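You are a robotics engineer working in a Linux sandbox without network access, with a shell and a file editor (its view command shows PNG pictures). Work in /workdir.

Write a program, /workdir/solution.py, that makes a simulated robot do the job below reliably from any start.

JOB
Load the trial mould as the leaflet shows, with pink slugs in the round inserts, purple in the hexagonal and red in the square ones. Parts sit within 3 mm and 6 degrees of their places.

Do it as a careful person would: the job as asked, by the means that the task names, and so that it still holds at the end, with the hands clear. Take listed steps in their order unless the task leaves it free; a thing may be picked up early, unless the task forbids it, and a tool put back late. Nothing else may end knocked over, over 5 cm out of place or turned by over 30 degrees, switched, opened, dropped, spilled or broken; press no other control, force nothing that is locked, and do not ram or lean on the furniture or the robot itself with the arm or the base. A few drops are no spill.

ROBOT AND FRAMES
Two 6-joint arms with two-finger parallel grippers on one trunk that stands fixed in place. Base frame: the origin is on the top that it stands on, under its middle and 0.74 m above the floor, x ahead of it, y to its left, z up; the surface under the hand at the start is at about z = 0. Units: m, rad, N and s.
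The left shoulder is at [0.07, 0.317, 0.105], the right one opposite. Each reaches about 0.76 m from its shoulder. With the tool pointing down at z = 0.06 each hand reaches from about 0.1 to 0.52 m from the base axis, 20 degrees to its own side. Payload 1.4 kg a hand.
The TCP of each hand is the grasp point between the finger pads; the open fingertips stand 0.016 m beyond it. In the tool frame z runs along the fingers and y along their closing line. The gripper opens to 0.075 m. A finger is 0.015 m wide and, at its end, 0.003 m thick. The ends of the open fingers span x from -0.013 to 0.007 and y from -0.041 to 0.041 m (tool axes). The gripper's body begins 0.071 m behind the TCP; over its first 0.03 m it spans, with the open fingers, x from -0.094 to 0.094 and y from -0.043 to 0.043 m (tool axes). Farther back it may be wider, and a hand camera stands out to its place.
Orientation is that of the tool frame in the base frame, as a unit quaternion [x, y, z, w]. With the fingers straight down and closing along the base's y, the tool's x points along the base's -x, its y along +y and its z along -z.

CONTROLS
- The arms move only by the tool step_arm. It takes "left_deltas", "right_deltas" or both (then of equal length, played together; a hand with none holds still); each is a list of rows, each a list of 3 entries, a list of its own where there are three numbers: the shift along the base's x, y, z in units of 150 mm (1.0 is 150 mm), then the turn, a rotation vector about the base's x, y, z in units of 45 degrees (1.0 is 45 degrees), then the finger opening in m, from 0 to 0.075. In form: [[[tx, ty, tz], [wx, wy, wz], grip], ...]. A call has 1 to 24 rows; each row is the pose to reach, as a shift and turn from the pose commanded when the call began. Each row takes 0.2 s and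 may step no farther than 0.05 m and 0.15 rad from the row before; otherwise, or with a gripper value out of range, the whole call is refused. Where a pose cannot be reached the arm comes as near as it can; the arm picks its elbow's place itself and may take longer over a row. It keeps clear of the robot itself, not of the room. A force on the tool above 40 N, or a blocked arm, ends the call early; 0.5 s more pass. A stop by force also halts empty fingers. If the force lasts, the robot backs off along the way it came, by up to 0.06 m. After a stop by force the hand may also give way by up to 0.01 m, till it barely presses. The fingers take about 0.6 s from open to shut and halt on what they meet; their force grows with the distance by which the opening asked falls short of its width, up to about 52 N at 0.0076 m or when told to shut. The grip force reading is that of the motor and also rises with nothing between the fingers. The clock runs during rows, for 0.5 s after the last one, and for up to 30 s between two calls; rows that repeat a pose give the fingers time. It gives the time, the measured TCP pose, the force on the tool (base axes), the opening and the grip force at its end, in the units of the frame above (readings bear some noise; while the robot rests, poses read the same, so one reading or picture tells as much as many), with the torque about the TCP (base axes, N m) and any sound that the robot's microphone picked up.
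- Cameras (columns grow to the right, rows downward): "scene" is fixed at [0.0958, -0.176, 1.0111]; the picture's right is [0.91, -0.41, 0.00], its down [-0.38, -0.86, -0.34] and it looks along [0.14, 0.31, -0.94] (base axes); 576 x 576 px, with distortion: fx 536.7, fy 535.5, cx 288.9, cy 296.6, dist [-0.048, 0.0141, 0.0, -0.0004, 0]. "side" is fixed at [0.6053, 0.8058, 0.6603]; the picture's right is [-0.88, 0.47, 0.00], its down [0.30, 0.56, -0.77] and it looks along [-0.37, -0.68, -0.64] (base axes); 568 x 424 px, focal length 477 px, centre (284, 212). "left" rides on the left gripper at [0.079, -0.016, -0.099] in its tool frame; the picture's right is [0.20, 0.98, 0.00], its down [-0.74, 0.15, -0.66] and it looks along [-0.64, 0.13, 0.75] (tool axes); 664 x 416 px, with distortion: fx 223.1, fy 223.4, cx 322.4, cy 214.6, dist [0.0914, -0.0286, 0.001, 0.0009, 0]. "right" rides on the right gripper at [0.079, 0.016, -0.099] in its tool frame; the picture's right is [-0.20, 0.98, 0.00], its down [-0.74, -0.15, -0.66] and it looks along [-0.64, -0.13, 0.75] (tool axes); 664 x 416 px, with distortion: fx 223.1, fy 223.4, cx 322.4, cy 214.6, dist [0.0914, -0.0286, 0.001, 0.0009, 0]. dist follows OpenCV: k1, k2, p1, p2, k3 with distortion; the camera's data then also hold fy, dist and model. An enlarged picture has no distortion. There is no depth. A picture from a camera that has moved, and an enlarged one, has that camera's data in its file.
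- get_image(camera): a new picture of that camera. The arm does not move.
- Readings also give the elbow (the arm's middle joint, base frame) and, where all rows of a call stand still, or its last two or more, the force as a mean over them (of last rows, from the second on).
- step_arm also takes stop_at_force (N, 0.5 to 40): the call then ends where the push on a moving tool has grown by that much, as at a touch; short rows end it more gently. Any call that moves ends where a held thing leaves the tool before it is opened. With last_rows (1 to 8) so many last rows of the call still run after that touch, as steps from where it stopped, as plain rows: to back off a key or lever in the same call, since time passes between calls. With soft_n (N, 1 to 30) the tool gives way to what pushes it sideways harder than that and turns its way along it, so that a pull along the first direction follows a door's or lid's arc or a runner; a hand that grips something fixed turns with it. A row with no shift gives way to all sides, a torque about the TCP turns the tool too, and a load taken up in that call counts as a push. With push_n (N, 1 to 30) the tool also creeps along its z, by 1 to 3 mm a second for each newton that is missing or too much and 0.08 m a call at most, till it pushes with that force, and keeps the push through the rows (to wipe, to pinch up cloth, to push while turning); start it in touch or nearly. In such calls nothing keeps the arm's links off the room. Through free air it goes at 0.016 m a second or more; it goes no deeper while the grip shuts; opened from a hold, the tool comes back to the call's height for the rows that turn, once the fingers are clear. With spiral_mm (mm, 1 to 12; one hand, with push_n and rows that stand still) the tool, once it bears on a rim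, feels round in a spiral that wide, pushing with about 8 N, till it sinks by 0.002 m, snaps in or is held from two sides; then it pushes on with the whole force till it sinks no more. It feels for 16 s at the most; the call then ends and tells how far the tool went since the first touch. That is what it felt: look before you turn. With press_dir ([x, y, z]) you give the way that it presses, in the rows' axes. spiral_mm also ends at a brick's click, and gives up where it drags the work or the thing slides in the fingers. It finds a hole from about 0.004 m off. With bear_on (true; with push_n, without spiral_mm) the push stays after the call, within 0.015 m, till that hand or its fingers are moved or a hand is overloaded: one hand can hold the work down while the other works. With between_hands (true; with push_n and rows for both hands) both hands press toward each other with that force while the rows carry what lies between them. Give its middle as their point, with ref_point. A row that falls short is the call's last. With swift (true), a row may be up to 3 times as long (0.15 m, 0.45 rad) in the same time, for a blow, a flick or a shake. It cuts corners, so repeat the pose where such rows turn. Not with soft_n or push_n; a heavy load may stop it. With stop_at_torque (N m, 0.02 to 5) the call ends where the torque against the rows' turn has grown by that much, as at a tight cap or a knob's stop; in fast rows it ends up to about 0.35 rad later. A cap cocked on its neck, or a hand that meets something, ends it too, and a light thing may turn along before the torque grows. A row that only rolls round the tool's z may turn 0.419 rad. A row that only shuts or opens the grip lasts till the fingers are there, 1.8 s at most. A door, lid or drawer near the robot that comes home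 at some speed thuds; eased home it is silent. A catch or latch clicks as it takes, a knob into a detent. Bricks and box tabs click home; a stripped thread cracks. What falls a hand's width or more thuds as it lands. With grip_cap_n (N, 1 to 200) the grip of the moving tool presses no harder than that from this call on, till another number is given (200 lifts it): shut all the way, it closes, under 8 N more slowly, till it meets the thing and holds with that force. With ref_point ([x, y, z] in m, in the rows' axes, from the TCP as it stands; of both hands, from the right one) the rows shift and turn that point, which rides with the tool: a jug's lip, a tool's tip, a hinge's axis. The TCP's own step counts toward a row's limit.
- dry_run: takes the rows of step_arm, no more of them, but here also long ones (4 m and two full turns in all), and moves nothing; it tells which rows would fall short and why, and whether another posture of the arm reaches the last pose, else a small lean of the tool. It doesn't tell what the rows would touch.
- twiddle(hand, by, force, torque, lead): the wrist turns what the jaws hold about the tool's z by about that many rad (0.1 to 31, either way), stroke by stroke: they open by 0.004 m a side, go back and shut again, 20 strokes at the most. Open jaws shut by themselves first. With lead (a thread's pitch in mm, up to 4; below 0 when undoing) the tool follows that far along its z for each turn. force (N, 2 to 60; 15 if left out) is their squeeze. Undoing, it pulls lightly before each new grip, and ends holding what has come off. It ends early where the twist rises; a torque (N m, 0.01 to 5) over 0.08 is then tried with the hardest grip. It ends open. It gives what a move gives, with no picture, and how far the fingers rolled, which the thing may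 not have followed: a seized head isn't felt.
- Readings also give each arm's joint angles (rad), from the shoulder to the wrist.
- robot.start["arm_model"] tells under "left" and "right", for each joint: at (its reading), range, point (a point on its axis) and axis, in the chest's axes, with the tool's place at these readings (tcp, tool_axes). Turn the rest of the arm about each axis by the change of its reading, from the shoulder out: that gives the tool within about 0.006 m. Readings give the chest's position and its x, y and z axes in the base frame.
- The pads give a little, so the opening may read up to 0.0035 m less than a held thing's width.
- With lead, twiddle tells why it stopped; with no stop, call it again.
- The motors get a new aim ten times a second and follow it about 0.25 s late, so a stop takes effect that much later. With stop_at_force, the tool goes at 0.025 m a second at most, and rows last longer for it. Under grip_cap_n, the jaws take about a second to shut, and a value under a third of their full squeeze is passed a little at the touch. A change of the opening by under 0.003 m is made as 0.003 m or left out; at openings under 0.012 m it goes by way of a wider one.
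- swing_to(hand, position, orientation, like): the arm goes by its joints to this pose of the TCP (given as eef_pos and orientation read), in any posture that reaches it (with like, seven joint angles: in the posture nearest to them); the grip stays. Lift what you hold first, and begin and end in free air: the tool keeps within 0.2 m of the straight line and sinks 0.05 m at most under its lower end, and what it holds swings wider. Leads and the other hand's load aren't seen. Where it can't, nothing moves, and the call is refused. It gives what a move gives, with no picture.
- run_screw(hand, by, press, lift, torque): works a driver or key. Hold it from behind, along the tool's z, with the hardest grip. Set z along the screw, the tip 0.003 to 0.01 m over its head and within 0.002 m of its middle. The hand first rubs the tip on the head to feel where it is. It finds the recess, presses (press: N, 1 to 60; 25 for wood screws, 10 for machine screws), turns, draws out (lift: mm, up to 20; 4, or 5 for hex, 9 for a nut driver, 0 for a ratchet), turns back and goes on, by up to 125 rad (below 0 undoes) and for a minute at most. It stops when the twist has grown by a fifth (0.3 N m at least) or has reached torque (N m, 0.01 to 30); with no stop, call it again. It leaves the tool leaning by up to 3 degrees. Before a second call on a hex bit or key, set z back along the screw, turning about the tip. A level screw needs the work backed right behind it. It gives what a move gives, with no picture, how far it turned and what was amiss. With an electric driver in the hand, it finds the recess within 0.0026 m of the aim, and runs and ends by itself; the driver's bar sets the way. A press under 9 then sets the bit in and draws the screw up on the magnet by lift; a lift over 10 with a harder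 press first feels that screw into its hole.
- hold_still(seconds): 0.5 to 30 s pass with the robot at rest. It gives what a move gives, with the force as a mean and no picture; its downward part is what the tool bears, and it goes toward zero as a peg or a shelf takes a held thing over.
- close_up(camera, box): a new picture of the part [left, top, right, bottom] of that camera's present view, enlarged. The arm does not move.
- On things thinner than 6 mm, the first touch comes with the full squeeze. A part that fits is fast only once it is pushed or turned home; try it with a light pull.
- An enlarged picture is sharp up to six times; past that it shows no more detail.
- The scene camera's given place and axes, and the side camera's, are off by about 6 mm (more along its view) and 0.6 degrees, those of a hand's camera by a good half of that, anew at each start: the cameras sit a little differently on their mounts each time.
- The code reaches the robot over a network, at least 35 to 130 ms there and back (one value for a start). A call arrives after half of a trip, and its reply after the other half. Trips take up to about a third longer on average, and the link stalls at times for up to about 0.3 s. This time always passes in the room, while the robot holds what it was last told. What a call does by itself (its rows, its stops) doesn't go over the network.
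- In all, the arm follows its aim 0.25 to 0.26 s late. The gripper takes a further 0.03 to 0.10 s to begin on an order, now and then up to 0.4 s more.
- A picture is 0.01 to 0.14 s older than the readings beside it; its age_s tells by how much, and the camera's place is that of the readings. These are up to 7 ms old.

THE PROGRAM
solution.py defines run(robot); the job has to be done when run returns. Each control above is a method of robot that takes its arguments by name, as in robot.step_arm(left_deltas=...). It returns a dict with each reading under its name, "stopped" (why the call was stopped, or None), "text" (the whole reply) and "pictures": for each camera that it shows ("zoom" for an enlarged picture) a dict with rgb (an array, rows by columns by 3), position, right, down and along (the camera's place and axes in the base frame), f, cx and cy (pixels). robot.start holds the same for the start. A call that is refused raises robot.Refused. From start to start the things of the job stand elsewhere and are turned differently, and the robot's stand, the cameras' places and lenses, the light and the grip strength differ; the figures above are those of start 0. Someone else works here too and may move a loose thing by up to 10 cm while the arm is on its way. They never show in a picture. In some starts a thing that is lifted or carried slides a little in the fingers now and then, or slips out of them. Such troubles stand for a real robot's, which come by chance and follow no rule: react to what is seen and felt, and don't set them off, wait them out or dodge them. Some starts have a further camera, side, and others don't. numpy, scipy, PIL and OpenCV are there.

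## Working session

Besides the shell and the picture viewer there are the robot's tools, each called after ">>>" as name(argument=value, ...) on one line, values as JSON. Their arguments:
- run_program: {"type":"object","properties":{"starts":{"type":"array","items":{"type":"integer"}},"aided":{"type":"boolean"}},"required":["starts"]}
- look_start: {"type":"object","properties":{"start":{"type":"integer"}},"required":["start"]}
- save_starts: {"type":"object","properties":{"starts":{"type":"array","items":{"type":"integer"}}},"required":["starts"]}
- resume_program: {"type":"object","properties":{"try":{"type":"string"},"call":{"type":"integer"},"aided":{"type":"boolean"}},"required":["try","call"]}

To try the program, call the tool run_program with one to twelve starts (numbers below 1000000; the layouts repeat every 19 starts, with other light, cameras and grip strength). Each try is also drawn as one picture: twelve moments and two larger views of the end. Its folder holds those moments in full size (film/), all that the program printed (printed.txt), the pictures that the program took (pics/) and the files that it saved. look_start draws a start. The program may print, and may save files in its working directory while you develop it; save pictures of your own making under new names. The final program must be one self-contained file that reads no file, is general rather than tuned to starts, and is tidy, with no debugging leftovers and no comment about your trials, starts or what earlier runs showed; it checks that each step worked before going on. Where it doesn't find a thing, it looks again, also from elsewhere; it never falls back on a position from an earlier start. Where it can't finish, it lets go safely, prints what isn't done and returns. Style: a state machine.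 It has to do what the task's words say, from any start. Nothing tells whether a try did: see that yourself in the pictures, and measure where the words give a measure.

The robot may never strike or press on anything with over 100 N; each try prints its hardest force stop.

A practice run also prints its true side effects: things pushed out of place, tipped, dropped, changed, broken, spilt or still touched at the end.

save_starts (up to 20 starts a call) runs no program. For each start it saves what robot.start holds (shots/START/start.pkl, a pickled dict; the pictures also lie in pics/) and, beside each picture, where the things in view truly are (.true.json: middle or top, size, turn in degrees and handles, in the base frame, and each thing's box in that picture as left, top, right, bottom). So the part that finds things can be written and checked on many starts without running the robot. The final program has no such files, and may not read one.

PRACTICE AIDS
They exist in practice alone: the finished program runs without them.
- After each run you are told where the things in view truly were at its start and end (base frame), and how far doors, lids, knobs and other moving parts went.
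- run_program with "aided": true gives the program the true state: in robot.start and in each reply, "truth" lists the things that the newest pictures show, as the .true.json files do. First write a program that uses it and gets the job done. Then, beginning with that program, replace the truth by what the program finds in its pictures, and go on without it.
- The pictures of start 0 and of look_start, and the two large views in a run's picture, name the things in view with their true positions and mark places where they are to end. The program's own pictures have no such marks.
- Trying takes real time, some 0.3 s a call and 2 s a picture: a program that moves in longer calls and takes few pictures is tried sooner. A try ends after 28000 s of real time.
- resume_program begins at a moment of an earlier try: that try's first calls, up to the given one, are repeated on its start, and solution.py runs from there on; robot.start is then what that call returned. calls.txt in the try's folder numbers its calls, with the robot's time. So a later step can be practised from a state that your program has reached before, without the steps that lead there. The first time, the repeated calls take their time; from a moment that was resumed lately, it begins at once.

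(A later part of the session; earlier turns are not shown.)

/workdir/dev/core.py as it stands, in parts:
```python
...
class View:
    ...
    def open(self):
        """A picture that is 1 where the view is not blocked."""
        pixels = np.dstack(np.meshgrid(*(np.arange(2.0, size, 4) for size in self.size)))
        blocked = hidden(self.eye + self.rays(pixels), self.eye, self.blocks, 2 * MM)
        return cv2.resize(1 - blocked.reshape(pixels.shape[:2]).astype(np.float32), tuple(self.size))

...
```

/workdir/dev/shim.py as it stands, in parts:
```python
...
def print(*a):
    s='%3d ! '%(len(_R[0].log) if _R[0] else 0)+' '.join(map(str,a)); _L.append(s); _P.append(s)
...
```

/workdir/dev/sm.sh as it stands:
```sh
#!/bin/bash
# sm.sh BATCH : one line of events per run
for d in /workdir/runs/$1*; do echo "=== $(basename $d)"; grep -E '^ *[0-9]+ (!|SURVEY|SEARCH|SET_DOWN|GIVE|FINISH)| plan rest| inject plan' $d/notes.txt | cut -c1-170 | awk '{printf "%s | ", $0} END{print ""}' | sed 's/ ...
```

>>> run_program(starts=[304,312,313,314,315,316,317,318,319,320,321,322], aided=true)

```text
start 304: the program ran to its end; ended at 680 s after 609 calls; force stops 0; side effects: none; picture: runs/025_start304/film.png
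truly, at the start (base frame, m): mould base middle [0.304, 0.218, 0.014], turned -87.0 degrees; round insert middle [0.139, 0.253, 0.014], turned -104.0 degrees; silicone slug middle [0.205, -0.109, 0.015], turned -121.0 degrees; hexagonal insert middle [0.283, 0.517, 0.014], turned -56.0 degrees; round insert middle [0.22, 0.415, 0.014], turned -70.0 degrees; silicone slug middle [0.276, -0.089, 0.015], turned -121.0 degrees; silicone slug middle [0.261, -0.016, 0.015], turned -121.0 degrees; square insert middle [0.324, 0.446, 0.014], turned -72.0 degrees; silicone slug middle [0.248, -0.135, 0.015], turned -121.0 degrees; square insert middle [0.176, 0.347, 0.014], turned -82.0 degrees; silicone slug middle [0.233, -0.062, 0.015], turned -121.0 degrees; guide pin middle [0.462, 0.448, 0.041], turned -92.0 degrees; hexagonal insert middle [0.198, 0.229, 0.014], turned -120.0 degrees; guide pin middle [0.46, 0.4, 0.041], turned -92.0 degrees; guide pin middle [0.458, 0.352, 0.041], turned -92.0 degrees; guide pin middle [0.456, 0.304, 0.041], turned -92.0 degrees
truly, at the end (base frame, m): mould base middle [0.304, 0.218, 0.014], turned -87.0 degrees; round insert middle [0.33, 0.269, 0.028], turned -21.0 degrees; silicone slug middle [0.274, 0.266, 0.041], turned -74.0 degrees; hexagonal insert middle [0.333, 0.219, 0.028], turned -87.0 degrees; round insert middle [0.274, 0.267, 0.028], turned -110.0 degrees; silicone slug middle [0.333, 0.219, 0.041], turned -76.0 degrees; silicone slug middle [0.277, 0.216, 0.041], turned -78.0 degrees; square insert middle [0.335, 0.169, 0.028], turned -87.0 degrees; silicone slug middle [0.279, 0.166, 0.041], turned -43.0 degrees; square insert middle [0.279, 0.166, 0.028], turned -177.0 degrees; silicone slug middle [0.336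, 0.169, 0.041], turned -73.0 degrees; guide pin middle [0.259, 0.129, 0.041], turned -129.0 degrees; hexagonal insert middle [0.277, 0.217, 0.028], turned -147.0 degrees; guide pin middle [0.35, 0.307, 0.041], turned -109.0 degrees; guide pin middle [0.359, 0.134, 0.041], turned -103.0 degrees; guide pin middle [0.25, 0.302, 0.041], turned -33.0 degrees
609 calls, 1008 s, 2 remarks
154 ! PICK: the hexagonal insert has left the fingers
401 ! PICK: the guide pin has left the fingers

start 312: the program ran to its end; ended at 691 s after 613 calls; force stops 0; side effects: none; picture: runs/025_start312/film.png
truly, at the start (base frame, m): mould base middle [0.238, 0.362, 0.014], turned -93.0 degrees; round insert middle [0.259, 0.567, 0.014], turned -78.0 degrees; silicone slug middle [0.12, 0.041, 0.015], turned -83.0 degrees; hexagonal insert middle [0.075, 0.637, 0.014], turned -42.0 degrees; round insert middle [0.289, 0.689, 0.014], turned -79.0 degrees; silicone slug middle [0.163, 0.1, 0.015], turned -83.0 degrees; silicone slug middle [0.107, 0.148, 0.015], turned -83.0 degrees; square insert middle [0.148, 0.499, 0.014], turned -87.0 degrees; silicone slug middle [0.17, 0.047, 0.015], turned -83.0 degrees; square insert middle [0.072, 0.495, 0.014], turned -122.0 degrees; silicone slug middle [0.113, 0.094, 0.015], turned -83.0 degrees; guide pin middle [0.448, 0.631, 0.041], turned -101.0 degrees; hexagonal insert middle [0.295, 0.512, 0.014], turned -102.0 degrees; guide pin middle [0.439, 0.584, 0.041], turned -101.0 degrees; guide pin middle [0.43, 0.537, 0.041], turned -101.0 degrees; guide pin middle [0.421, 0.49, 0.041], turned -101.0 degrees
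truly, at the end (base frame, m): mould base middle [0.238, 0.362, 0.014], turned -93.0 degrees; round insert middle [0.213, 0.413, 0.028], turned -68.0 degrees; silicone slug middle [0.27, 0.411, 0.041], turned 18.0 degrees; hexagonal insert middle [0.265, 0.36, 0.028], turned -153.0 degrees; round insert middle [0.269, 0.41, 0.028], turned -110.0 degrees; silicone slug middle [0.265, 0.359, 0.041], turned -11.0 degrees; silicone slug middle [0.209, 0.363, 0.041], turned 98.0 degrees; square insert middle [0.263, 0.31, 0.028], turned 177.0 degrees; silicone slug middle [0.264, 0.311, 0.041], turned -27.0 degrees; square insert middle [0.207, 0.313, 0.028], turned -93.0 degrees; silicone slug middle [0.207, 0.314, 0.041], turned 33.0 degrees; guide pin middle [0.282, 0.273, 0.041], turned -94.0 degrees; hexagonal insert middle [0.21, 0.363, 0.028], turned -93.0 degrees; guide pin middle [0.293, 0.444, 0.041], turned -107.0 degrees; guide pin middle [0.193, 0.45, 0.041], turned -74.0 degrees; guide pin middle [0.183, 0.278, 0.041], turned -101.0 degrees
613 calls, 1007 s, 0 remarks

start 313: the program ran to its end; ended at 907 s after 681 calls; force stops 0; side effects: none; picture: runs/025_start313/film.png
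truly, at the start (base frame, m): mould base middle [0.222, -0.339, 0.014], turned -103.0 degrees; round insert middle [0.195, -0.184, 0.014], turned -113.0 degrees; silicone slug middle [0.166, -0.654, 0.015], turned -77.0 degrees; hexagonal insert middle [0.151, -0.045, 0.014], turned -90.0 degrees; round insert middle [0.334, -0.012, 0.014], turned -64.0 degrees; silicone slug middle [0.202, -0.59, 0.015], turned -77.0 degrees; silicone slug middle [0.141, -0.548, 0.015], turned -77.0 degrees; square insert middle [0.339, -0.212, 0.014], turned -99.0 degrees; silicone slug middle [0.215, -0.642, 0.015], turned -77.0 degrees; square insert middle [0.32, -0.118, 0.014], turned -96.0 degrees; silicone slug middle [0.154, -0.601, 0.015], turned -77.0 degrees; guide pin middle [0.458, -0.095, 0.041], turned -96.0 degrees; hexagonal insert middle [0.28, -0.191, 0.014], turned -87.0 degrees; guide pin middle [0.453, -0.142, 0.041], turned -96.0 degrees; guide pin middle [0.447, -0.19, 0.041], turned -96.0 degrees; guide pin middle [0.442, -0.238, 0.041], turned -96.0 degrees
truly, at the end (base frame, m): mould base middle [0.222, -0.339, 0.014], turned -103.0 degrees; round insert middle [0.206, -0.285, 0.028], turned 174.0 degrees; silicone slug middle [0.259, -0.297, 0.041], turned 2.0 degrees; hexagonal insert middle [0.25, -0.345, 0.028], turned -162.0 degrees; round insert middle [0.26, -0.297, 0.028], turned -104.0 degrees; silicone slug middle [0.249, -0.345, 0.041], turned -33.0 degrees; silicone slug middle [0.195, -0.333, 0.041], turned -45.0 degrees; square insert middle [0.183, -0.382, 0.028], turned 167.0 degrees; silicone slug middle [0.238, -0.394, 0.041], turned -47.0 degrees; square insert middle [0.239, -0.394, 0.028], turned -103.0 degrees; silicone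 slug middle [0.184, -0.383, 0.041], turned -71.0 degrees; guide pin middle [0.289, -0.266, 0.041], turned -91.0 degrees; hexagonal insert middle [0.195, -0.333, 0.028], turned -42.0 degrees; guide pin middle [0.252, -0.434, 0.041], turned -169.0 degrees; guide pin middle [0.192, -0.244, 0.041], turned 153.0 degrees; guide pin middle [0.154, -0.412, 0.041], turned -142.0 degrees
681 calls, 1360 s, 2 remarks
249 ! PICK: the round insert has left the fingers
571 ! PICK: row 21 steps farther than a row can; nothing moved

start 314: the program ran to its end; ended at 680 s after 586 calls; force stops 0; side effects: none; picture: runs/025_start314/film.png
truly, at the start (base frame, m): mould base middle [0.222, -0.349, 0.014], turned -92.0 degrees; round insert middle [0.211, -0.205, 0.014], turned -73.0 degrees; silicone slug middle [0.132, -0.655, 0.015], turned -82.0 degrees; hexagonal insert middle [0.13, -0.049, 0.014], turned -70.0 degrees; round insert middle [0.262, -0.042, 0.014], turned -109.0 degrees; silicone slug middle [0.174, -0.595, 0.015], turned -82.0 degrees; silicone slug middle [0.117, -0.548, 0.015], turned -82.0 degrees; square insert middle [0.253, -0.123, 0.014], turned -79.0 degrees; silicone slug middle [0.181, -0.649, 0.015], turned -82.0 degrees; square insert middle [0.15, -0.212, 0.014], turned -89.0 degrees; silicone slug middle [0.124, -0.602, 0.015], turned -82.0 degrees; guide pin middle [0.432, -0.038, 0.041], turned -112.0 degrees; hexagonal insert middle [0.279, -0.216, 0.014], turned -89.0 degrees; guide pin middle [0.414, -0.082, 0.041], turned -112.0 degrees; guide pin middle [0.396, -0.127, 0.041], turned -112.0 degrees; guide pin middle [0.378, -0.172, 0.041], turned -112.0 degrees
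truly, at the end (base frame, m): mould base middle [0.222, -0.349, 0.014], turned -92.0 degrees; round insert middle [0.196, -0.298, 0.028], turned -108.0 degrees; silicone slug middle [0.252, -0.3, 0.041], turned -10.0 degrees; hexagonal insert middle [0.25, -0.35, 0.028], turned -152.0 degrees; round insert middle [0.251, -0.3, 0.028], turned -178.0 degrees; silicone slug middle [0.25, -0.351, 0.041], turned -28.0 degrees; silicone slug middle [0.193, -0.348, 0.041], turned -42.0 degrees; square insert middle [0.248, -0.4, 0.028], turned -92.0 degrees; silicone slug middle [0.247, -0.399, 0.041], turned -40.0 degrees; square insert middle [0.192, -0.398, 0.028], turned -93.0 degrees; silicone slug middle [0.193, -0.397, 0.041], turned -56.0 degrees; guide pin middle [0.275, -0.265, 0.041], turned -173.0 degrees; hexagonal insert middle [0.194, -0.348, 0.028], turned -152.0 degrees; guide pin middle [0.268, -0.437, 0.041], turned -179.0 degrees; guide pin middle [0.168, -0.433, 0.041], turned 143.0 degrees; guide pin middle [0.175, -0.261, 0.041], turned -144.0 degrees
586 calls, 996 s, 0 remarks

start 315: the program ran to its end; ended at 676 s after 597 calls; force stops 0; side effects: none; picture: runs/025_start315/film.png
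truly, at the start (base frame, m): mould base middle [0.215, -0.36, 0.014], turned -84.0 degrees; round insert middle [0.179, -0.152, 0.014], turned -66.0 degrees; silicone slug middle [0.128, -0.666, 0.015], turned -87.0 degrees; hexagonal insert middle [0.115, -0.047, 0.014], turned -107.0 degrees; round insert middle [0.266, -0.017, 0.014], turned -64.0 degrees; silicone slug middle [0.176, -0.609, 0.015], turned -87.0 degrees; silicone slug middle [0.123, -0.558, 0.015], turned -87.0 degrees; square insert middle [0.273, -0.117, 0.014], turned -90.0 degrees; silicone slug middle [0.178, -0.663, 0.015], turned -87.0 degrees; square insert middle [0.124, -0.118, 0.014], turned -73.0 degrees; silicone slug middle [0.126, -0.612, 0.015], turned -87.0 degrees; guide pin middle [0.394, -0.05, 0.041], turned -103.0 degrees; hexagonal insert middle [0.367, -0.315, 0.014], turned -103.0 degrees; guide pin middle [0.383, -0.097, 0.041], turned -103.0 degrees; guide pin middle [0.372, -0.144, 0.041], turned -103.0 degrees; guide pin middle [0.362, -0.191, 0.041], turned -103.0 degrees
truly, at the end (base frame, m): mould base middle [0.215, -0.36, 0.014], turned -84.0 degrees; round insert middle [0.182, -0.314, 0.028], turned 179.0 degrees; silicone slug middle [0.238, -0.308, 0.041], turned -53.0 degrees; hexagonal insert middle [0.188, -0.363, 0.028], turned 36.0 degrees; round insert middle [0.237, -0.308, 0.028], turned -157.0 degrees; silicone slug middle [0.241, -0.357, 0.041], turned -21.0 degrees; silicone slug middle [0.188, -0.364, 0.041], turned -80.0 degrees; square insert middle [0.248, -0.407, 0.028], turned -84.0 degrees; silicone slug middle [0.248, -0.408, 0.041], turned -48.0 degrees; square insert middle [0.193, -0.412, 0.028], turned 96.0 degrees; silicone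 slug middle [0.192, -0.413, 0.041], turned -85.0 degrees; guide pin middle [0.274, -0.44, 0.041], turned -173.0 degrees; hexagonal insert middle [0.243, -0.357, 0.028], turned -144.0 degrees; guide pin middle [0.255, -0.269, 0.041], turned -141.0 degrees; guide pin middle [0.175, -0.451, 0.041], turned 148.0 degrees; guide pin middle [0.156, -0.28, 0.041], turned 150.0 degrees
597 calls, 1032 s, 0 remarks

start 316: the program ran to its end; ended at 691 s after 611 calls; force stops 0; side effects: none; picture: runs/025_start316/film.png
truly, at the start (base frame, m): mould base middle [0.228, -0.36, 0.014], turned -96.0 degrees; round insert middle [0.164, -0.194, 0.014], turned -72.0 degrees; silicone slug middle [0.175, -0.654, 0.015], turned -96.0 degrees; hexagonal insert middle [0.182, -0.099, 0.014], turned -56.0 degrees; round insert middle [0.272, -0.068, 0.014], turned -77.0 degrees; silicone slug middle [0.231, -0.606, 0.015], turned -96.0 degrees; silicone slug middle [0.187, -0.546, 0.015], turned -96.0 degrees; square insert middle [0.291, -0.125, 0.014], turned -95.0 degrees; silicone slug middle [0.224, -0.659, 0.015], turned -96.0 degrees; square insert middle [0.081, -0.151, 0.014], turned -127.0 degrees; silicone slug middle [0.181, -0.6, 0.015], turned -96.0 degrees; guide pin middle [0.435, -0.017, 0.041], turned -102.0 degrees; hexagonal insert middle [0.356, -0.292, 0.014], turned -63.0 degrees; guide pin middle [0.425, -0.064, 0.041], turned -102.0 degrees; guide pin middle [0.414, -0.111, 0.041], turned -102.0 degrees; guide pin middle [0.404, -0.158, 0.041], turned -102.0 degrees
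truly, at the end (base frame, m): mould base middle [0.228, -0.36, 0.014], turned -96.0 degrees; round insert middle [0.206, -0.308, 0.028], turned -105.0 degrees; silicone slug middle [0.262, -0.314, 0.041], turned -30.0 degrees; hexagonal insert middle [0.201, -0.357, 0.028], turned -156.0 degrees; round insert middle [0.261, -0.313, 0.028], turned -119.0 degrees; silicone slug middle [0.255, -0.363, 0.041], turned -60.0 degrees; silicone slug middle [0.2, -0.357, 0.041], turned -88.0 degrees; square insert middle [0.25, -0.413, 0.028], turned -96.0 degrees; silicone slug middle [0.25, -0.414, 0.041], turned -79.0 degrees; square insert middle [0.195, -0.407, 0.028], turned -6.0 degrees; silicone slug middle [0.194, -0.407, 0.041], turned -92.0 degrees; guide pin middle [0.268, -0.451, 0.041], turned -171.0 degrees; hexagonal insert middle [0.256, -0.363, 0.028], turned -96.0 degrees; guide pin middle [0.287, -0.28, 0.041], turned -126.0 degrees; guide pin middle [0.169, -0.44, 0.041], turned 143.0 degrees; guide pin middle [0.188, -0.27, 0.041], turned -153.0 degrees
611 calls, 1044 s, 0 remarks

start 317: the program ran to its end; ended at 703 s after 628 calls; force stops 0; side effects: none; picture: runs/025_start317/film.png
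truly, at the start (base frame, m): mould base middle [0.289, -0.278, 0.014], turned -91.0 degrees; round insert middle [0.15, -0.236, 0.014], turned -62.0 degrees; silicone slug middle [0.146, -0.563, 0.015], turned -121.0 degrees; hexagonal insert middle [0.182, 0.003, 0.014], turned -57.0 degrees; round insert middle [0.244, -0.084, 0.014], turned -104.0 degrees; silicone slug middle [0.216, -0.542, 0.015], turned -121.0 degrees; silicone slug middle [0.201, -0.47, 0.015], turned -121.0 degrees; square insert middle [0.187, -0.144, 0.014], turned -49.0 degrees; silicone slug middle [0.189, -0.588, 0.015], turned -121.0 degrees; square insert middle [0.172, -0.085, 0.014], turned -127.0 degrees; silicone slug middle [0.173, -0.516, 0.015], turned -121.0 degrees; guide pin middle [0.448, -0.032, 0.041], turned -91.0 degrees; hexagonal insert middle [0.319, -0.118, 0.014], turned -74.0 degrees; guide pin middle [0.447, -0.079, 0.041], turned -91.0 degrees; guide pin middle [0.446, -0.127, 0.041], turned -91.0 degrees; guide pin middle [0.445, -0.175, 0.041], turned -91.0 degrees
truly, at the end (base frame, m): mould base middle [0.289, -0.278, 0.014], turned -91.0 degrees; silicone slug middle [0.317, -0.229, 0.041], turned -30.0 degrees; hexagonal insert middle [0.317, -0.278, 0.028], turned -151.0 degrees; silicone slug middle [0.316, -0.278, 0.041], turned -64.0 degrees; silicone slug middle [0.263, -0.277, 0.041], turned -79.0 degrees; square insert middle [0.261, -0.328, 0.028], turned -91.0 degrees; silicone slug middle [0.261, -0.327, 0.041], turned -65.0 degrees; square insert middle [0.317, -0.329, 0.028], turned 179.0 degrees; silicone slug middle [0.317, -0.327, 0.041], turned -64.0 degrees; guide pin middle [0.339, -0.365, 0.041], turned -85.0 degrees; hexagonal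 insert middle [0.262, -0.278, 0.028], turned -31.0 degrees; guide pin middle [0.34, -0.192, 0.041], turned -76.0 degrees; guide pin middle [0.24, -0.191, 0.041], turned -73.0 degrees; guide pin middle [0.239, -0.363, 0.041], turned -111.0 degrees; silicone slug middle [0.263, -0.227, 0.041], turned -63.0 degrees; top plate middle [0.29, -0.278, 0.07], turned -91.0 degrees
628 calls, 1079 s, 1 remarks
146 ! PICK: the hexagonal insert is not where it was

start 318: the program ran to its end; ended at 714 s after 576 calls; force stops 0; side effects: none; picture: runs/025_start318/film.png
truly, at the start (base frame, m): mould base middle [0.223, -0.366, 0.014], turned -88.0 degrees; round insert middle [0.211, -0.229, 0.014], turned -114.0 degrees; silicone slug middle [0.231, -0.656, 0.015], turned -67.0 degrees; hexagonal insert middle [0.324, -0.177, 0.014], turned -91.0 degrees; round insert middle [0.339, -0.041, 0.014], turned -79.0 degrees; silicone slug middle [0.256, -0.586, 0.015], turned -67.0 degrees; silicone slug middle [0.189, -0.556, 0.015], turned -67.0 degrees; square insert middle [0.149, -0.164, 0.014], turned -100.0 degrees; silicone slug middle [0.277, -0.636, 0.015], turned -67.0 degrees; square insert middle [0.233, -0.115, 0.014], turned -74.0 degrees; silicone slug middle [0.21, -0.606, 0.015], turned -67.0 degrees; guide pin middle [0.406, -0.019, 0.041], turned -84.0 degrees; hexagonal insert middle [0.217, -0.168, 0.014], turned -96.0 degrees; guide pin middle [0.411, -0.067, 0.041], turned -84.0 degrees; guide pin middle [0.415, -0.114, 0.041], turned -84.0 degrees; guide pin middle [0.42, -0.162, 0.041], turned -84.0 degrees
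truly, at the end (base frame, m): mould base middle [0.223, -0.366, 0.014], turned -88.0 degrees; round insert middle [0.194, -0.317, 0.028], turned -154.0 degrees; hexagonal insert middle [0.251, -0.366, 0.028], turned -149.0 degrees; silicone slug middle [0.251, -0.366, 0.041], turned -37.0 degrees; silicone slug middle [0.195, -0.368, 0.041], turned -51.0 degrees; square insert middle [0.196, -0.417, 0.028], turned -179.0 degrees; silicone slug middle [0.253, -0.416, 0.041], turned -39.0 degrees; square insert middle [0.253, -0.415, 0.028], turned -88.0 degrees; silicone slug middle [0.197, -0.418, 0.041], turned -51.0 degrees; guide pin middle [0.271, -0.279, 0.041], turned -100.0 degrees; hexagonal insert middle [0.195, -0.368, 0.028], turned 152.0 degrees; guide pin middle [0.276, -0.451, 0.041], turned -99.0 degrees; guide pin middle [0.175, -0.454, 0.041], turned 7.0 degrees; guide pin middle [0.171, -0.282, 0.041], turned -54.0 degrees; silicone slug middle [0.195, -0.317, 0.041], turned -51.0 degrees; top plate middle [0.223, -0.366, 0.07], turned -89.0 degrees
576 calls, 1073 s, 1 remarks
193 ! PICK: the square insert is not where it was

start 319: the program ran to its end; ended at 906 s after 825 calls; force stops 0; side effects: none; picture: runs/025_start319/film.png
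truly, at the start (base frame, m): mould base middle [0.281, 0.412, 0.014], turned -78.0 degrees; round insert middle [0.154, 0.511, 0.014], turned -89.0 degrees; silicone slug middle [0.156, 0.122, 0.015], turned -88.0 degrees; hexagonal insert middle [0.335, 0.711, 0.014], turned -64.0 degrees; round insert middle [0.308, 0.65, 0.014], turned -116.0 degrees; silicone slug middle [0.205, 0.178, 0.015], turned -88.0 degrees; silicone slug middle [0.153, 0.23, 0.015], turned -88.0 degrees; square insert middle [0.371, 0.655, 0.014], turned -93.0 degrees; silicone slug middle [0.206, 0.124, 0.015], turned -88.0 degrees; square insert middle [0.176, 0.61, 0.014], turned -100.0 degrees; silicone slug middle [0.155, 0.176, 0.015], turned -88.0 degrees; guide pin middle [0.486, 0.709, 0.041], turned -103.0 degrees; hexagonal insert middle [0.313, 0.562, 0.014], turned -91.0 degrees; guide pin middle [0.475, 0.662, 0.041], turned -103.0 degrees; guide pin middle [0.463, 0.615, 0.041], turned -103.0 degrees; guide pin middle [0.452, 0.568, 0.041], turned -103.0 degrees
truly, at the end (base frame, m): mould base middle [0.281, 0.412, 0.014], turned -78.0 degrees; round insert middle [0.299, 0.467, 0.028], turned -99.0 degrees; silicone slug middle [0.244, 0.455, 0.041], turned 14.0 degrees; hexagonal insert middle [0.309, 0.418, 0.028], turned -138.0 degrees; round insert middle [0.244, 0.455, 0.028], turned -159.0 degrees; silicone slug middle [0.308, 0.417, 0.041], turned -17.0 degrees; silicone slug middle [0.255, 0.406, 0.041], turned -47.0 degrees; square insert middle [0.319, 0.369, 0.028], turned -169.0 degrees; silicone slug middle [0.319, 0.368, 0.041], turned -19.0 degrees; square insert middle [0.264, 0.358, 0.028], turned -169.0 degrees; silicone slug middle [0.265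, 0.357, 0.041], turned -62.0 degrees; guide pin middle [0.25, 0.318, 0.041], turned 112.0 degrees; hexagonal insert middle [0.254, 0.406, 0.028], turned -138.0 degrees; guide pin middle [0.313, 0.506, 0.041], turned -104.0 degrees; guide pin middle [0.348, 0.338, 0.041], turned -135.0 degrees; guide pin middle [0.215, 0.486, 0.041], turned -80.0 degrees
825 calls, 1265 s, 4 remarks
223 ! PICK: the round insert has left the fingers
477 ! CARRY: the guide pin has left the fingers
608 ! PICK: the hand does not come to rest over the guide pin
658 ! PICK: the hand does not come to rest over the guide pin

start 320: the program ran to its end; ended at 646 s after 575 calls; force stops 0; side effects: none; picture: runs/025_start320/film.png
truly, at the start (base frame, m): mould base middle [0.288, -0.304, 0.014], turned -87.0 degrees; round insert middle [0.212, -0.137, 0.014], turned -60.0 degrees; silicone slug middle [0.222, -0.631, 0.015], turned -73.0 degrees; hexagonal insert middle [0.349, -0.02, 0.014], turned -112.0 degrees; round insert middle [0.383, -0.099, 0.014], turned -90.0 degrees; silicone slug middle [0.254, -0.564, 0.015], turned -73.0 degrees; silicone slug middle [0.19, -0.527, 0.015], turned -73.0 degrees; square insert middle [0.314, -0.079, 0.014], turned -57.0 degrees; silicone slug middle [0.27, -0.616, 0.015], turned -73.0 degrees; square insert middle [0.146, -0.193, 0.014], turned -75.0 degrees; silicone slug middle [0.206, -0.579, 0.015], turned -73.0 degrees; guide pin middle [0.472, 0.03, 0.041], turned -95.0 degrees; hexagonal insert middle [0.272, -0.148, 0.014], turned -77.0 degrees; guide pin middle [0.467, -0.018, 0.041], turned -95.0 degrees; guide pin middle [0.463, -0.066, 0.041], turned -95.0 degrees; guide pin middle [0.459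, -0.114, 0.041], turned -95.0 degrees
truly, at the end (base frame, m): mould base middle [0.288, -0.304, 0.014], turned -87.0 degrees; round insert middle [0.258, -0.256, 0.028], turned -95.0 degrees; silicone slug middle [0.258, -0.256, 0.041], turned 5.0 degrees; hexagonal insert middle [0.316, -0.302, 0.028], turned -147.0 degrees; round insert middle [0.314, -0.252, 0.028], turned -104.0 degrees; silicone slug middle [0.26, -0.305, 0.041], turned -11.0 degrees; square insert middle [0.318, -0.352, 0.028], turned -87.0 degrees; silicone slug middle [0.318, -0.353, 0.041], turned -26.0 degrees; square insert middle [0.263, -0.355, 0.028], turned -87.0 degrees; silicone slug middle [0.263, -0.355, 0.041], turned -16.0 degrees; guide pin middle [0.343, -0.387, 0.041], turned -94.0 degrees; hexagonal insert middle [0.26, -0.305, 0.028], turned -87.0 degrees; guide pin middle [0.333, -0.215, 0.041], turned -60.0 degrees; guide pin middle [0.234, -0.221, 0.041], turned -107.0 degrees; guide pin middle [0.243, -0.393, 0.041], turned -104.0 degrees; silicone slug middle [0.314, -0.252, 0.041], turned -10.0 degrees
575 calls, 994 s, 0 remarks

start 321: the program ran to its end; ended at 891 s after 750 calls; force stops 0; side effects: none; picture: runs/025_start321/film.png
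truly, at the start (base frame, m): mould base middle [0.264, -0.281, 0.014], turned -86.0 degrees; round insert middle [0.142, -0.189, 0.014], turned -107.0 degrees; silicone slug middle [0.2, -0.592, 0.015], turned -65.0 degrees; hexagonal insert middle [0.145, -0.016, 0.014], turned -79.0 degrees; round insert middle [0.231, -0.111, 0.014], turned -58.0 degrees; silicone slug middle [0.223, -0.522, 0.015], turned -65.0 degrees; silicone slug middle [0.155, -0.494, 0.015], turned -65.0 degrees; square insert middle [0.363, -0.064, 0.014], turned -92.0 degrees; silicone slug middle [0.246, -0.571, 0.015], turned -65.0 degrees; square insert middle [0.307, -0.053, 0.014], turned -127.0 degrees; silicone slug middle [0.178, -0.543, 0.015], turned -65.0 degrees; guide pin middle [0.501, -0.032, 0.041], turned -90.0 degrees; hexagonal insert middle [0.292, -0.114, 0.014], turned -62.0 degrees; guide pin middle [0.501, -0.08, 0.041], turned -90.0 degrees; guide pin middle [0.501, -0.128, 0.041], turned -90.0 degrees; guide pin middle [0.501, -0.176, 0.041], turned -90.0 degrees
truly, at the end (base frame, m): mould base middle [0.264, -0.281, 0.014], turned -86.0 degrees; round insert middle [0.233, -0.233, 0.028], turned -119.0 degrees; silicone slug middle [0.289, -0.228, 0.041], turned 12.0 degrees; hexagonal insert middle [0.236, -0.282, 0.028], turned -86.0 degrees; round insert middle [0.288, -0.229, 0.028], turned -83.0 degrees; silicone slug middle [0.292, -0.278, 0.041], turned -4.0 degrees; silicone slug middle [0.236, -0.282, 0.041], turned -20.0 degrees; square insert middle [0.24, -0.333, 0.028], turned -86.0 degrees; silicone slug middle [0.295, -0.328, 0.041], turned -19.0 degrees; square insert middle [0.296, -0.328, 0.028], turned -176.0 degrees; silicone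 slug middle [0.239, -0.332, 0.041], turned -32.0 degrees; guide pin middle [0.308, -0.191, 0.041], turned -87.0 degrees; hexagonal insert middle [0.292, -0.278, 0.028], turned -86.0 degrees; guide pin middle [0.32, -0.363, 0.041], turned -70.0 degrees; guide pin middle [0.208, -0.198, 0.041], turned -112.0 degrees; guide pin middle [0.22, -0.37, 0.041], turned -69.0 degrees
750 calls, 1346 s, 4 remarks
149 ! PICK: the arm stopped: stopped in row 6 (right hand): the held thing left the tool; the commanded pose is now the measured one
150 ! RECOVER: the square insert has left the fingers
298 ! PICK: the round insert is not where it was
709 ! PICK: the thermometer has left the fingers

start 322: the program ran to its end; ended at 654 s after 601 calls; force stops 0; side effects: none; picture: runs/025_start322/film.png
truly, at the start (base frame, m): mould base middle [0.245, -0.35, 0.014], turned -89.0 degrees; round insert middle [0.211, -0.202, 0.014], turned -112.0 degrees; silicone slug middle [0.111, -0.639, 0.015], turned -103.0 degrees; hexagonal insert middle [0.171, -0.027, 0.014], turned -36.0 degrees; round insert middle [0.302, -0.027, 0.014], turned -103.0 degrees; silicone slug middle [0.172, -0.598, 0.015], turned -103.0 degrees; silicone slug middle [0.135, -0.534, 0.015], turned -103.0 degrees; square insert middle [0.277, -0.135, 0.014], turned -66.0 degrees; silicone slug middle [0.159, -0.651, 0.015], turned -103.0 degrees; square insert middle [0.16, -0.103, 0.014], turned -117.0 degrees; silicone slug middle [0.123, -0.587, 0.015], turned -103.0 degrees; guide pin middle [0.406, -0.136, 0.041], turned -77.0 degrees; hexagonal insert middle [0.335, -0.162, 0.014], turned -97.0 degrees; guide pin middle [0.417, -0.183, 0.041], turned -77.0 degrees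; guide pin middle [0.427, -0.23, 0.041], turned -77.0 degrees; guide pin middle [0.438, -0.277, 0.041], turned -77.0 degrees
truly, at the end (base frame, m): mould base middle [0.245, -0.35, 0.014], turned -89.0 degrees; round insert middle [0.216, -0.3, 0.028], turned -151.0 degrees; silicone slug middle [0.272, -0.299, 0.041], turned -27.0 degrees; hexagonal insert middle [0.217, -0.35, 0.028], turned -149.0 degrees; round insert middle [0.273, -0.299, 0.028], turned -140.0 degrees; silicone slug middle [0.273, -0.349, 0.041], turned -39.0 degrees; silicone slug middle [0.216, -0.351, 0.041], turned -71.0 degrees; square insert middle [0.274, -0.399, 0.028], turned -89.0 degrees; silicone slug middle [0.273, -0.4, 0.041], turned -58.0 degrees; square insert middle [0.218, -0.4, 0.028], turned -179.0 degrees; silicone slug middle [0.217, -0.4, 0.041], turned -57.0 degrees; guide pin middle [0.296, -0.435, 0.041], turned -125.0 degrees; hexagonal insert middle [0.273, -0.349, 0.028], turned -89.0 degrees; guide pin middle [0.196, -0.436, 0.041], turned -153.0 degrees; guide pin middle [0.194, -0.264, 0.041], turned -123.0 degrees; guide pin middle [0.294, -0.263, 0.041], turned -76.0 degrees
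601 calls, 1025 s, 0 remarks
```

```bash
cd /workdir; dev/sm.sh 025 900; grep -c 'Not done' runs/025*/notes.txt; cat dev/nt.sh; ls runs/025_start304 runs/025_start304/film
```

```text
=== 025_start304
 26 SURVEY t=28 | 154 ! PICK: the hexagonal insert has left the fingers | 171 SEARCH hexagonal insert t=417 | 401 ! PICK: the guide pin has left the fingers | 432 SEARCH guide pin t=809 | 608 FINISH thermometer t=1006 | 
=== 025_start312
 26 SURVEY t=34 | 612 FINISH thermometer t=1006 | 
=== 025_start313
 26 SURVEY t=25 | 249 ! PICK: the round insert has left the fingers | 264 SEARCH round insert t=685 | 571 ! PICK: row 21 steps farther than a row can; nothing moved | 571 SEARCH lid t=1016 | 680 FINISH thermometer t=1359 | 
=== 025_start314
 26 SURVEY t=42 | 585 FINISH thermometer t=994 | 
=== 025_start315
 26 SURVEY t=28 | 596 FINISH thermometer t=1030 | 
=== 025_start316
 26 SURVEY t=32 | 610 FINISH thermometer t=1042 | 
=== 025_start317
 26 SURVEY t=42 | 146 ! PICK: the hexagonal insert is not where it was | 164 SEARCH hexagonal insert t=472 | 627 FINISH thermometer t=1077 | 
=== 025_start318
 26 SURVEY t=33 | 193 ! PICK: the square insert is not where it was | 208 SEARCH square insert t=609 | 575 FINISH thermometer t=1071 | 
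=== 025_start319
 26 SURVEY t=36 | 223 ! PICK: the round insert has left the fingers | 238 SEARCH round insert t=608 | 407 SURVEY t=802 | 477 ! CARRY: the guide pin has left the fingers | 509 SEARCH guide pin t=958 | 608 ! PICK: the hand does not come to rest over the guide pin | 636 SEARCH guide pin t=1071 | 658 ! PICK: the hand does not come to rest over the guide pin | 685 SURVEY t=1116 | 824 FINISH thermometer t=1263 | 
=== 025_start320
 26 SURVEY t=38 | 574 FINISH thermometer t=992 | 
=== 025_start321
 26 SURVEY t=39 | 149 ! PICK: the arm stopped: stopped in row 6 (right hand): the held thing left the tool; the commanded pose is now the measured one | 150 ! RECOVER: the square insert has left the fingers | 169 SEARCH square insert t=420 | 176 plan restings (0, 0) 65.0 24.7536 | 187 SET_DOWN square insert t=630 | 298 ! PICK: the round insert is not where it was | 313 SEARCH round insert t=860 | 518 SURVEY t=1075 | 709 ! PICK: the thermometer has left the fingers | 719 SEARCH thermometer t=1301 | 749 FINISH thermometer t=1344 | 
=== 025_start322
 26 SURVEY t=27 | 600 FINISH thermometer t=1024 | 
runs/025_start304/notes.txt:0
runs/025_start312/notes.txt:0
runs/025_start313/notes.txt:0
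runs/025_start314/notes.txt:0
runs/025_start315/notes.txt:0
runs/025_start316/notes.txt:0
runs/025_start317/notes.txt:0
runs/025_start318/notes.txt:0
runs/025_start319/notes.txt:0
runs/025_start320/notes.txt:0
runs/025_start321/notes.txt:0
runs/025_start322/notes.txt:0
#!/bin/bash
# nt.sh RUN a b : notes without the weak matches
awk -v a=$2 -v b=$3 '$1>=a && $1<=b' /workdir/runs/$1*/notes.txt | grep -v "recognise.* q0.[0-${4:-5}]" | grep -v inspect | cut -c1-150
runs/025_start304:
calls.txt
film
film.png
log.pkl
notes.txt
pics
printed.txt
solution.py

runs/025_start304/film:
00_0s.png
01_25s.png
02_58s.png
03_88s.png
04_125s.png
05_159s.png
06_221s.png
07_284s.png
08_356s.png
09_442s.png
10_611s.png
11_680s.png
```

```bash
cd /workdir && python -c "
from PIL import Image
for f in ('runs/025_start304/film.png','runs/025_start304/film/11_680s.png'): print(Image.open(f).size)"; ls dev; ls runs/025_start304/pics | tail -5; dev/nt.sh 025_start319 477 700 | head -90; dev/nt.sh 025_start313 555 600
```

```text
(1280, 1000)
(640, 400)
bias.py
build.py
cal2.py
cap.py
cases.py
core.py
ed.py
ev011.pkl
exp1.py
exp2.py
exp3.py
exp4.py
fing.pkl
held.py
held2.py
held3.py
held4.py
inject.py
kin.pkl
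l1.py
lag.py
lag2.py
lag3.py
lag4.py
lg.py
lib0.py
mkinj.py
mont.py
nt.sh
qstat.py
rect.py
replay.py
resume.py
seaterr.py
shim.py
show.py
sm.sh
sol_014.py
sol_015.py
src
src_015
src_016
src_022
src_023
sv.py
t1.py
t2.py
t3.py
t4.py
t5.py
tr.py
truth.py
tune.py
v0.py
viz.py
zerr.py
651_zoom.png
654_left.json
654_left.png
655_zoom.json
655_zoom.png
477 ! CARRY: the guide pin has left the fingers
477 RECOVER guide pin t=932
478 REVIEW  t=932
481  sight mould q0.71 s0.86 c0.00 at(271 406 0.2|0.1) d(0.8 0.9 0.2|0.1 0.0)
500  sight mould q0.67 s0.81 c0.00 at(272 406 0.5|0.2) d(0.3 -0.2 0.2|0.1 0.2)
505  sight mould q0.70 s0.89 c0.00 at(271 407 0.2|0.1) d(-0.7 0.4 -0.3|0.1 -0.3)
509 CHOOSE  t=958
509 SEARCH guide pin t=958
513  recognise guide pin q0.84 s0.85 c0.70 at(185 528 10.3|90.0)
513  echoes 0.0
513 CHOOSE  t=965
515  plan seatings (0, 0) 30.0 30.2198
515 PICK guide pin t=967
517  pick guide pin q0.90 s0.71 c0.85 at(470 658 16.0|0.2) d(1.2 4.7 2.7|0.4 -0.3)
519  pick guide pin q0.90 s0.70 c0.77 at(469 658 16.0|0.3) d(-0.7 0.6 -0.1|0.0 -2.2)
525  grip guide pin 0.0173
526 CARRY guide pin t=975
527  hold guide pin q0.87 s0.58 c0.00 at(470 658 91.3|1.0) d(-1.1 -1.1 1.1|0.5 0.1)
529 ALIGN guide pin t=978
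531  hold guide pin q0.89 s0.42 c0.00 at(302 500 86.7|1.0) d(-0.1 0.1 -0.0|0.1 -0.1)
531  sight mould q0.82 s0.11 c0.00 at(273 408 1.7|0.7) d(2.0 1.7 1.7|0.7 -0.2)
531  miss 16.3581
534  hold guide pin q0.90 s0.42 c0.00 at(306 502 35.8|0.7) d(-0.0 -0.0 0.0|0.0 -0.1)
534  sight mould q0.75 s0.18 c0.00 at(273 409 0.6|0.4) d(-0.0 1.0 0.6|0.4 0.4)
534  miss 1.0477
537 INSERT guide pin t=987
538  left 1.7593 1.7636 -0.8921
540 CHECK guide pin t=990
541  check guide pin q0.91 s0.72 c0.00 at(306 502 13.6|0.1) d(0.1 -0.6 0.6|0.3 -1.0)
541 CHOOSE  t=991
543  plan seatings (0, 0) 25.0 24.8857
543 PICK guide pin t=992
545  pick guide pin q0.89 s0.72 c0.75 at(458 610 15.0|0.1) d(3.7 3.5 3.4|0.3 0.3)
547  pick guide pin q0.89 s0.70 c0.86 at(458 610 15.1|0.1) d(-0.1 0.0 0.1|0.0 0.7)
550  grip guide pin 0.0172
551 CARRY guide pin t=1000
552  hold guide pin q0.88 s0.57 c0.00 at(460 612 90.6|1.1) d(-0.9 0.2 0.8|0.5 0.0)
554 ALIGN guide pin t=1003
556  hold guide pin q0.92 s0.42 c0.00 at(335 333 87.3|1.0) d(-0.1 0.0 -0.0|0.1 -0.0)
556  sight mould q0.71 s0.52 c0.00 at(274 407 0.6|0.3) d(0.7 -2.0 0.6|0.3 -0.2)
556  miss 16.49
559  hold guide pin q0.91 s0.42 c0.00 at(340 332 34.9|0.2) d(-0.0 -0.0 0.0|0.0 0.0)
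559  sight mould q0.70 s0.51 c0.00 at(273 407 0.6|0.3) d(-0.4 -0.1 0.6|0.3 0.1)
559  miss 1.0979
562 INSERT guide pin t=1010
563  left 0.8438 0.8848 -0.9843
565 CHECK guide pin t=1013
566  check guide pin q0.90 s0.72 c0.00 at(339 332 13.4|0.1) d(0.2 -0.2 0.5|0.2 -1.0)
566 CHOOSE  t=1014
568  plan seatings (0, 0) 20.0 20.0575
568 PICK guide pin t=1015
570  pick guide pin q0.87 s0.71 c0.65 at(446 564 14.5|0.1) d(2.0 2.7 3.3|0.1 -1.1)
572  pick guide pin q0.87 s0.71 c0.85 at(445 564 14.4|0.1) d(-0.6 0.5 -0.1|0.1 -1.2)
577  grip guide pin 0.0173
578 CARRY guide pin t=1023
579  hold guide pin q0.89 s0.59 c0.00 at(445 563 88.0|0.6) d(0.0 -1.1 0.9|0.5 0.0)
581 ALIGN guide pin t=1026
583  hold guide pin q0.90 s0.46 c0.00 at(208 480 87.7|0.9) d(-0.1 -0.1 0.1|0.0 0.1)
583  sight mould q0.73 s0.44 c0.00 at(273 409 0.4|0.2) d(-0.9 2.1 0.4|0.2 0.4)
583  miss 16.6616
586  hold guide pin q0.90 s0.46 c0.00 at(207 485 34.6|0.4) d(0.0 0.0 0.0|0.1 0.0)
586  sight mould q0.73 s0.42 c0.00 at(272 408 0.3|0.1) d(-0.2 -0.8 0.3|0.1 -0.1)
586  miss 1.5309
589 INSERT guide pin t=1034
590  left 1.4407 1.1725 -1.0
592 CHECK guide pin t=1037
593  check guide pin q0.90 s0.59 c0.00 at(208 483 12.7|0.4) d(0.8 -0.3 0.2|0.3 -0.7)
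593 CHOOSE  t=1038
595  plan seatings (0, 0) 60.0 31.731
595 PICK guide pin t=1038
597  pick guide pin q0.79 s0.83 c0.68 at(184 525 10.2|91.2) d(-0.4 -3.1 -0.1|1.2 -0.1)
599  pick guide pin q0.79 s0.85 c0.76 at(184 524 10.2|92.0) d(0.2 -0.7 -0.0|0.8 -0.2)
601  pick guide pin q0.82 s0.85 c0.72 at(185 524 10.5|92.3) d(0.7 -0.1 0.4|0.3 -0.2)
603  pick guide pin q0.81 s0.85 c0.75 at(185 525 10.7|92.3) d(-0.0 0.2 0.2|0.1 0.0)
605  pick guide pin q0.82 s0.85 c0.70 at(185 524 10.7|92.1) d(0.2 -0.4 0.0|0.2 0.0)
607  pick guide pin q0.81 s0.85 c0.74 at(185 524 10.9|92.1) d(-0.3 0.4 0.2|0.1 0.1)
608 ! PICK: the hand does not come to rest over the guide pin
608 RECOVER guide pin t=1050
609 REVIEW  t=1051
613  sight mould q0.71 s0.85 c0.00 at(271 407 0.5|0.2) d(-1.1 -1.7 0.5|0.2 -0.1)
632  sight mould q0.66 s0.78 c0.00 at(272 408 0.4|0.1) d(0.5 0.9 -0.0|0.1 0.3)
635  sight mould q0.70 s0.87 c0.00 at(271 406 0.1|0.2) d(-0.3 -1.3 -0.4|0.1 -0.5)
636 CHOOSE  t=1071
636 SEARCH guide pin t=1071
640  recognise guide pin q0.89 s0.83 c0.64 at(184 528 9.1|89.7)
640  echoes 0.0
640 CHOOSE  t=1078
642  plan seatings (0, 0) 60.0 29.8119
642 PICK guide pin t=1080
644  pick guide pin q0.78 s0.83 c0.64 at(183 525 11.0|90.9) d(-1.1 -2.7 1.9|1.2 0.3)
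564  sight mould q0.65 s0.85 c0.00 at(231 -339 -0.6|0.3) d(-0.4 -0.8 -0.1|0.2 0.3)
566 CHOOSE  t=1016
570  plan seatings (0, 0) 10.0 10.2925
570 PICK lid t=1016
571 ! PICK: row 21 steps farther than a row can; nothing moved
571 RECOVER lid t=1016
571 CHOOSE  t=1016
571 SEARCH lid t=1016
574  recognise lid q0.67 s0.82 c0.85 at(419 -618 -2.5|0.9)
574  echoes 0.0
574  recognise lid q0.67 s0.82 c0.85 at(419 -618 -2.6|1.0)
574  echoes 0.0
577  recognise lid q0.72 s0.88 c0.81 at(414 -613 2.0|0.4)
577  echoes 0.0
577  recognise lid q0.72 s0.88 c0.81 at(414 -613 2.0|0.3)
577  echoes 0.0
580  recognise lid q0.82 s0.76 c0.90 at(415 -613 2.3|0.5)
580  echoes 0.0
583  recognise lid q0.67 s0.83 c0.85 at(418 -619 -1.8|0.9)
583  echoes 0.0
583  recognise lid q0.66 s0.83 c0.85 at(418 -619 -2.0|1.1)
583  echoes 0.0
586  recognise lid q0.78 s0.83 c0.87 at(414 -612 2.1|0.2)
586  echoes 0.0
589  recognise lid q0.73 s0.64 c0.73 at(415 -614 0.8|0.5)
589  echoes 0.0
589  recognise lid q0.73 s0.64 c0.73 at(414 -614 0.9|0.5)
589  echoes 0.0
592  recognise lid q0.77 s0.83 c0.87 at(414 -613 1.9|0.2)
592  echoes 0.0
595  recognise lid q0.73 s0.64 c0.73 at(414 -614 0.6|0.4)
595  echoes 0.0
595  recognise lid q0.72 s0.64 c0.73 at(414 -614 0.7|0.4)
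595  echoes 0.0
```

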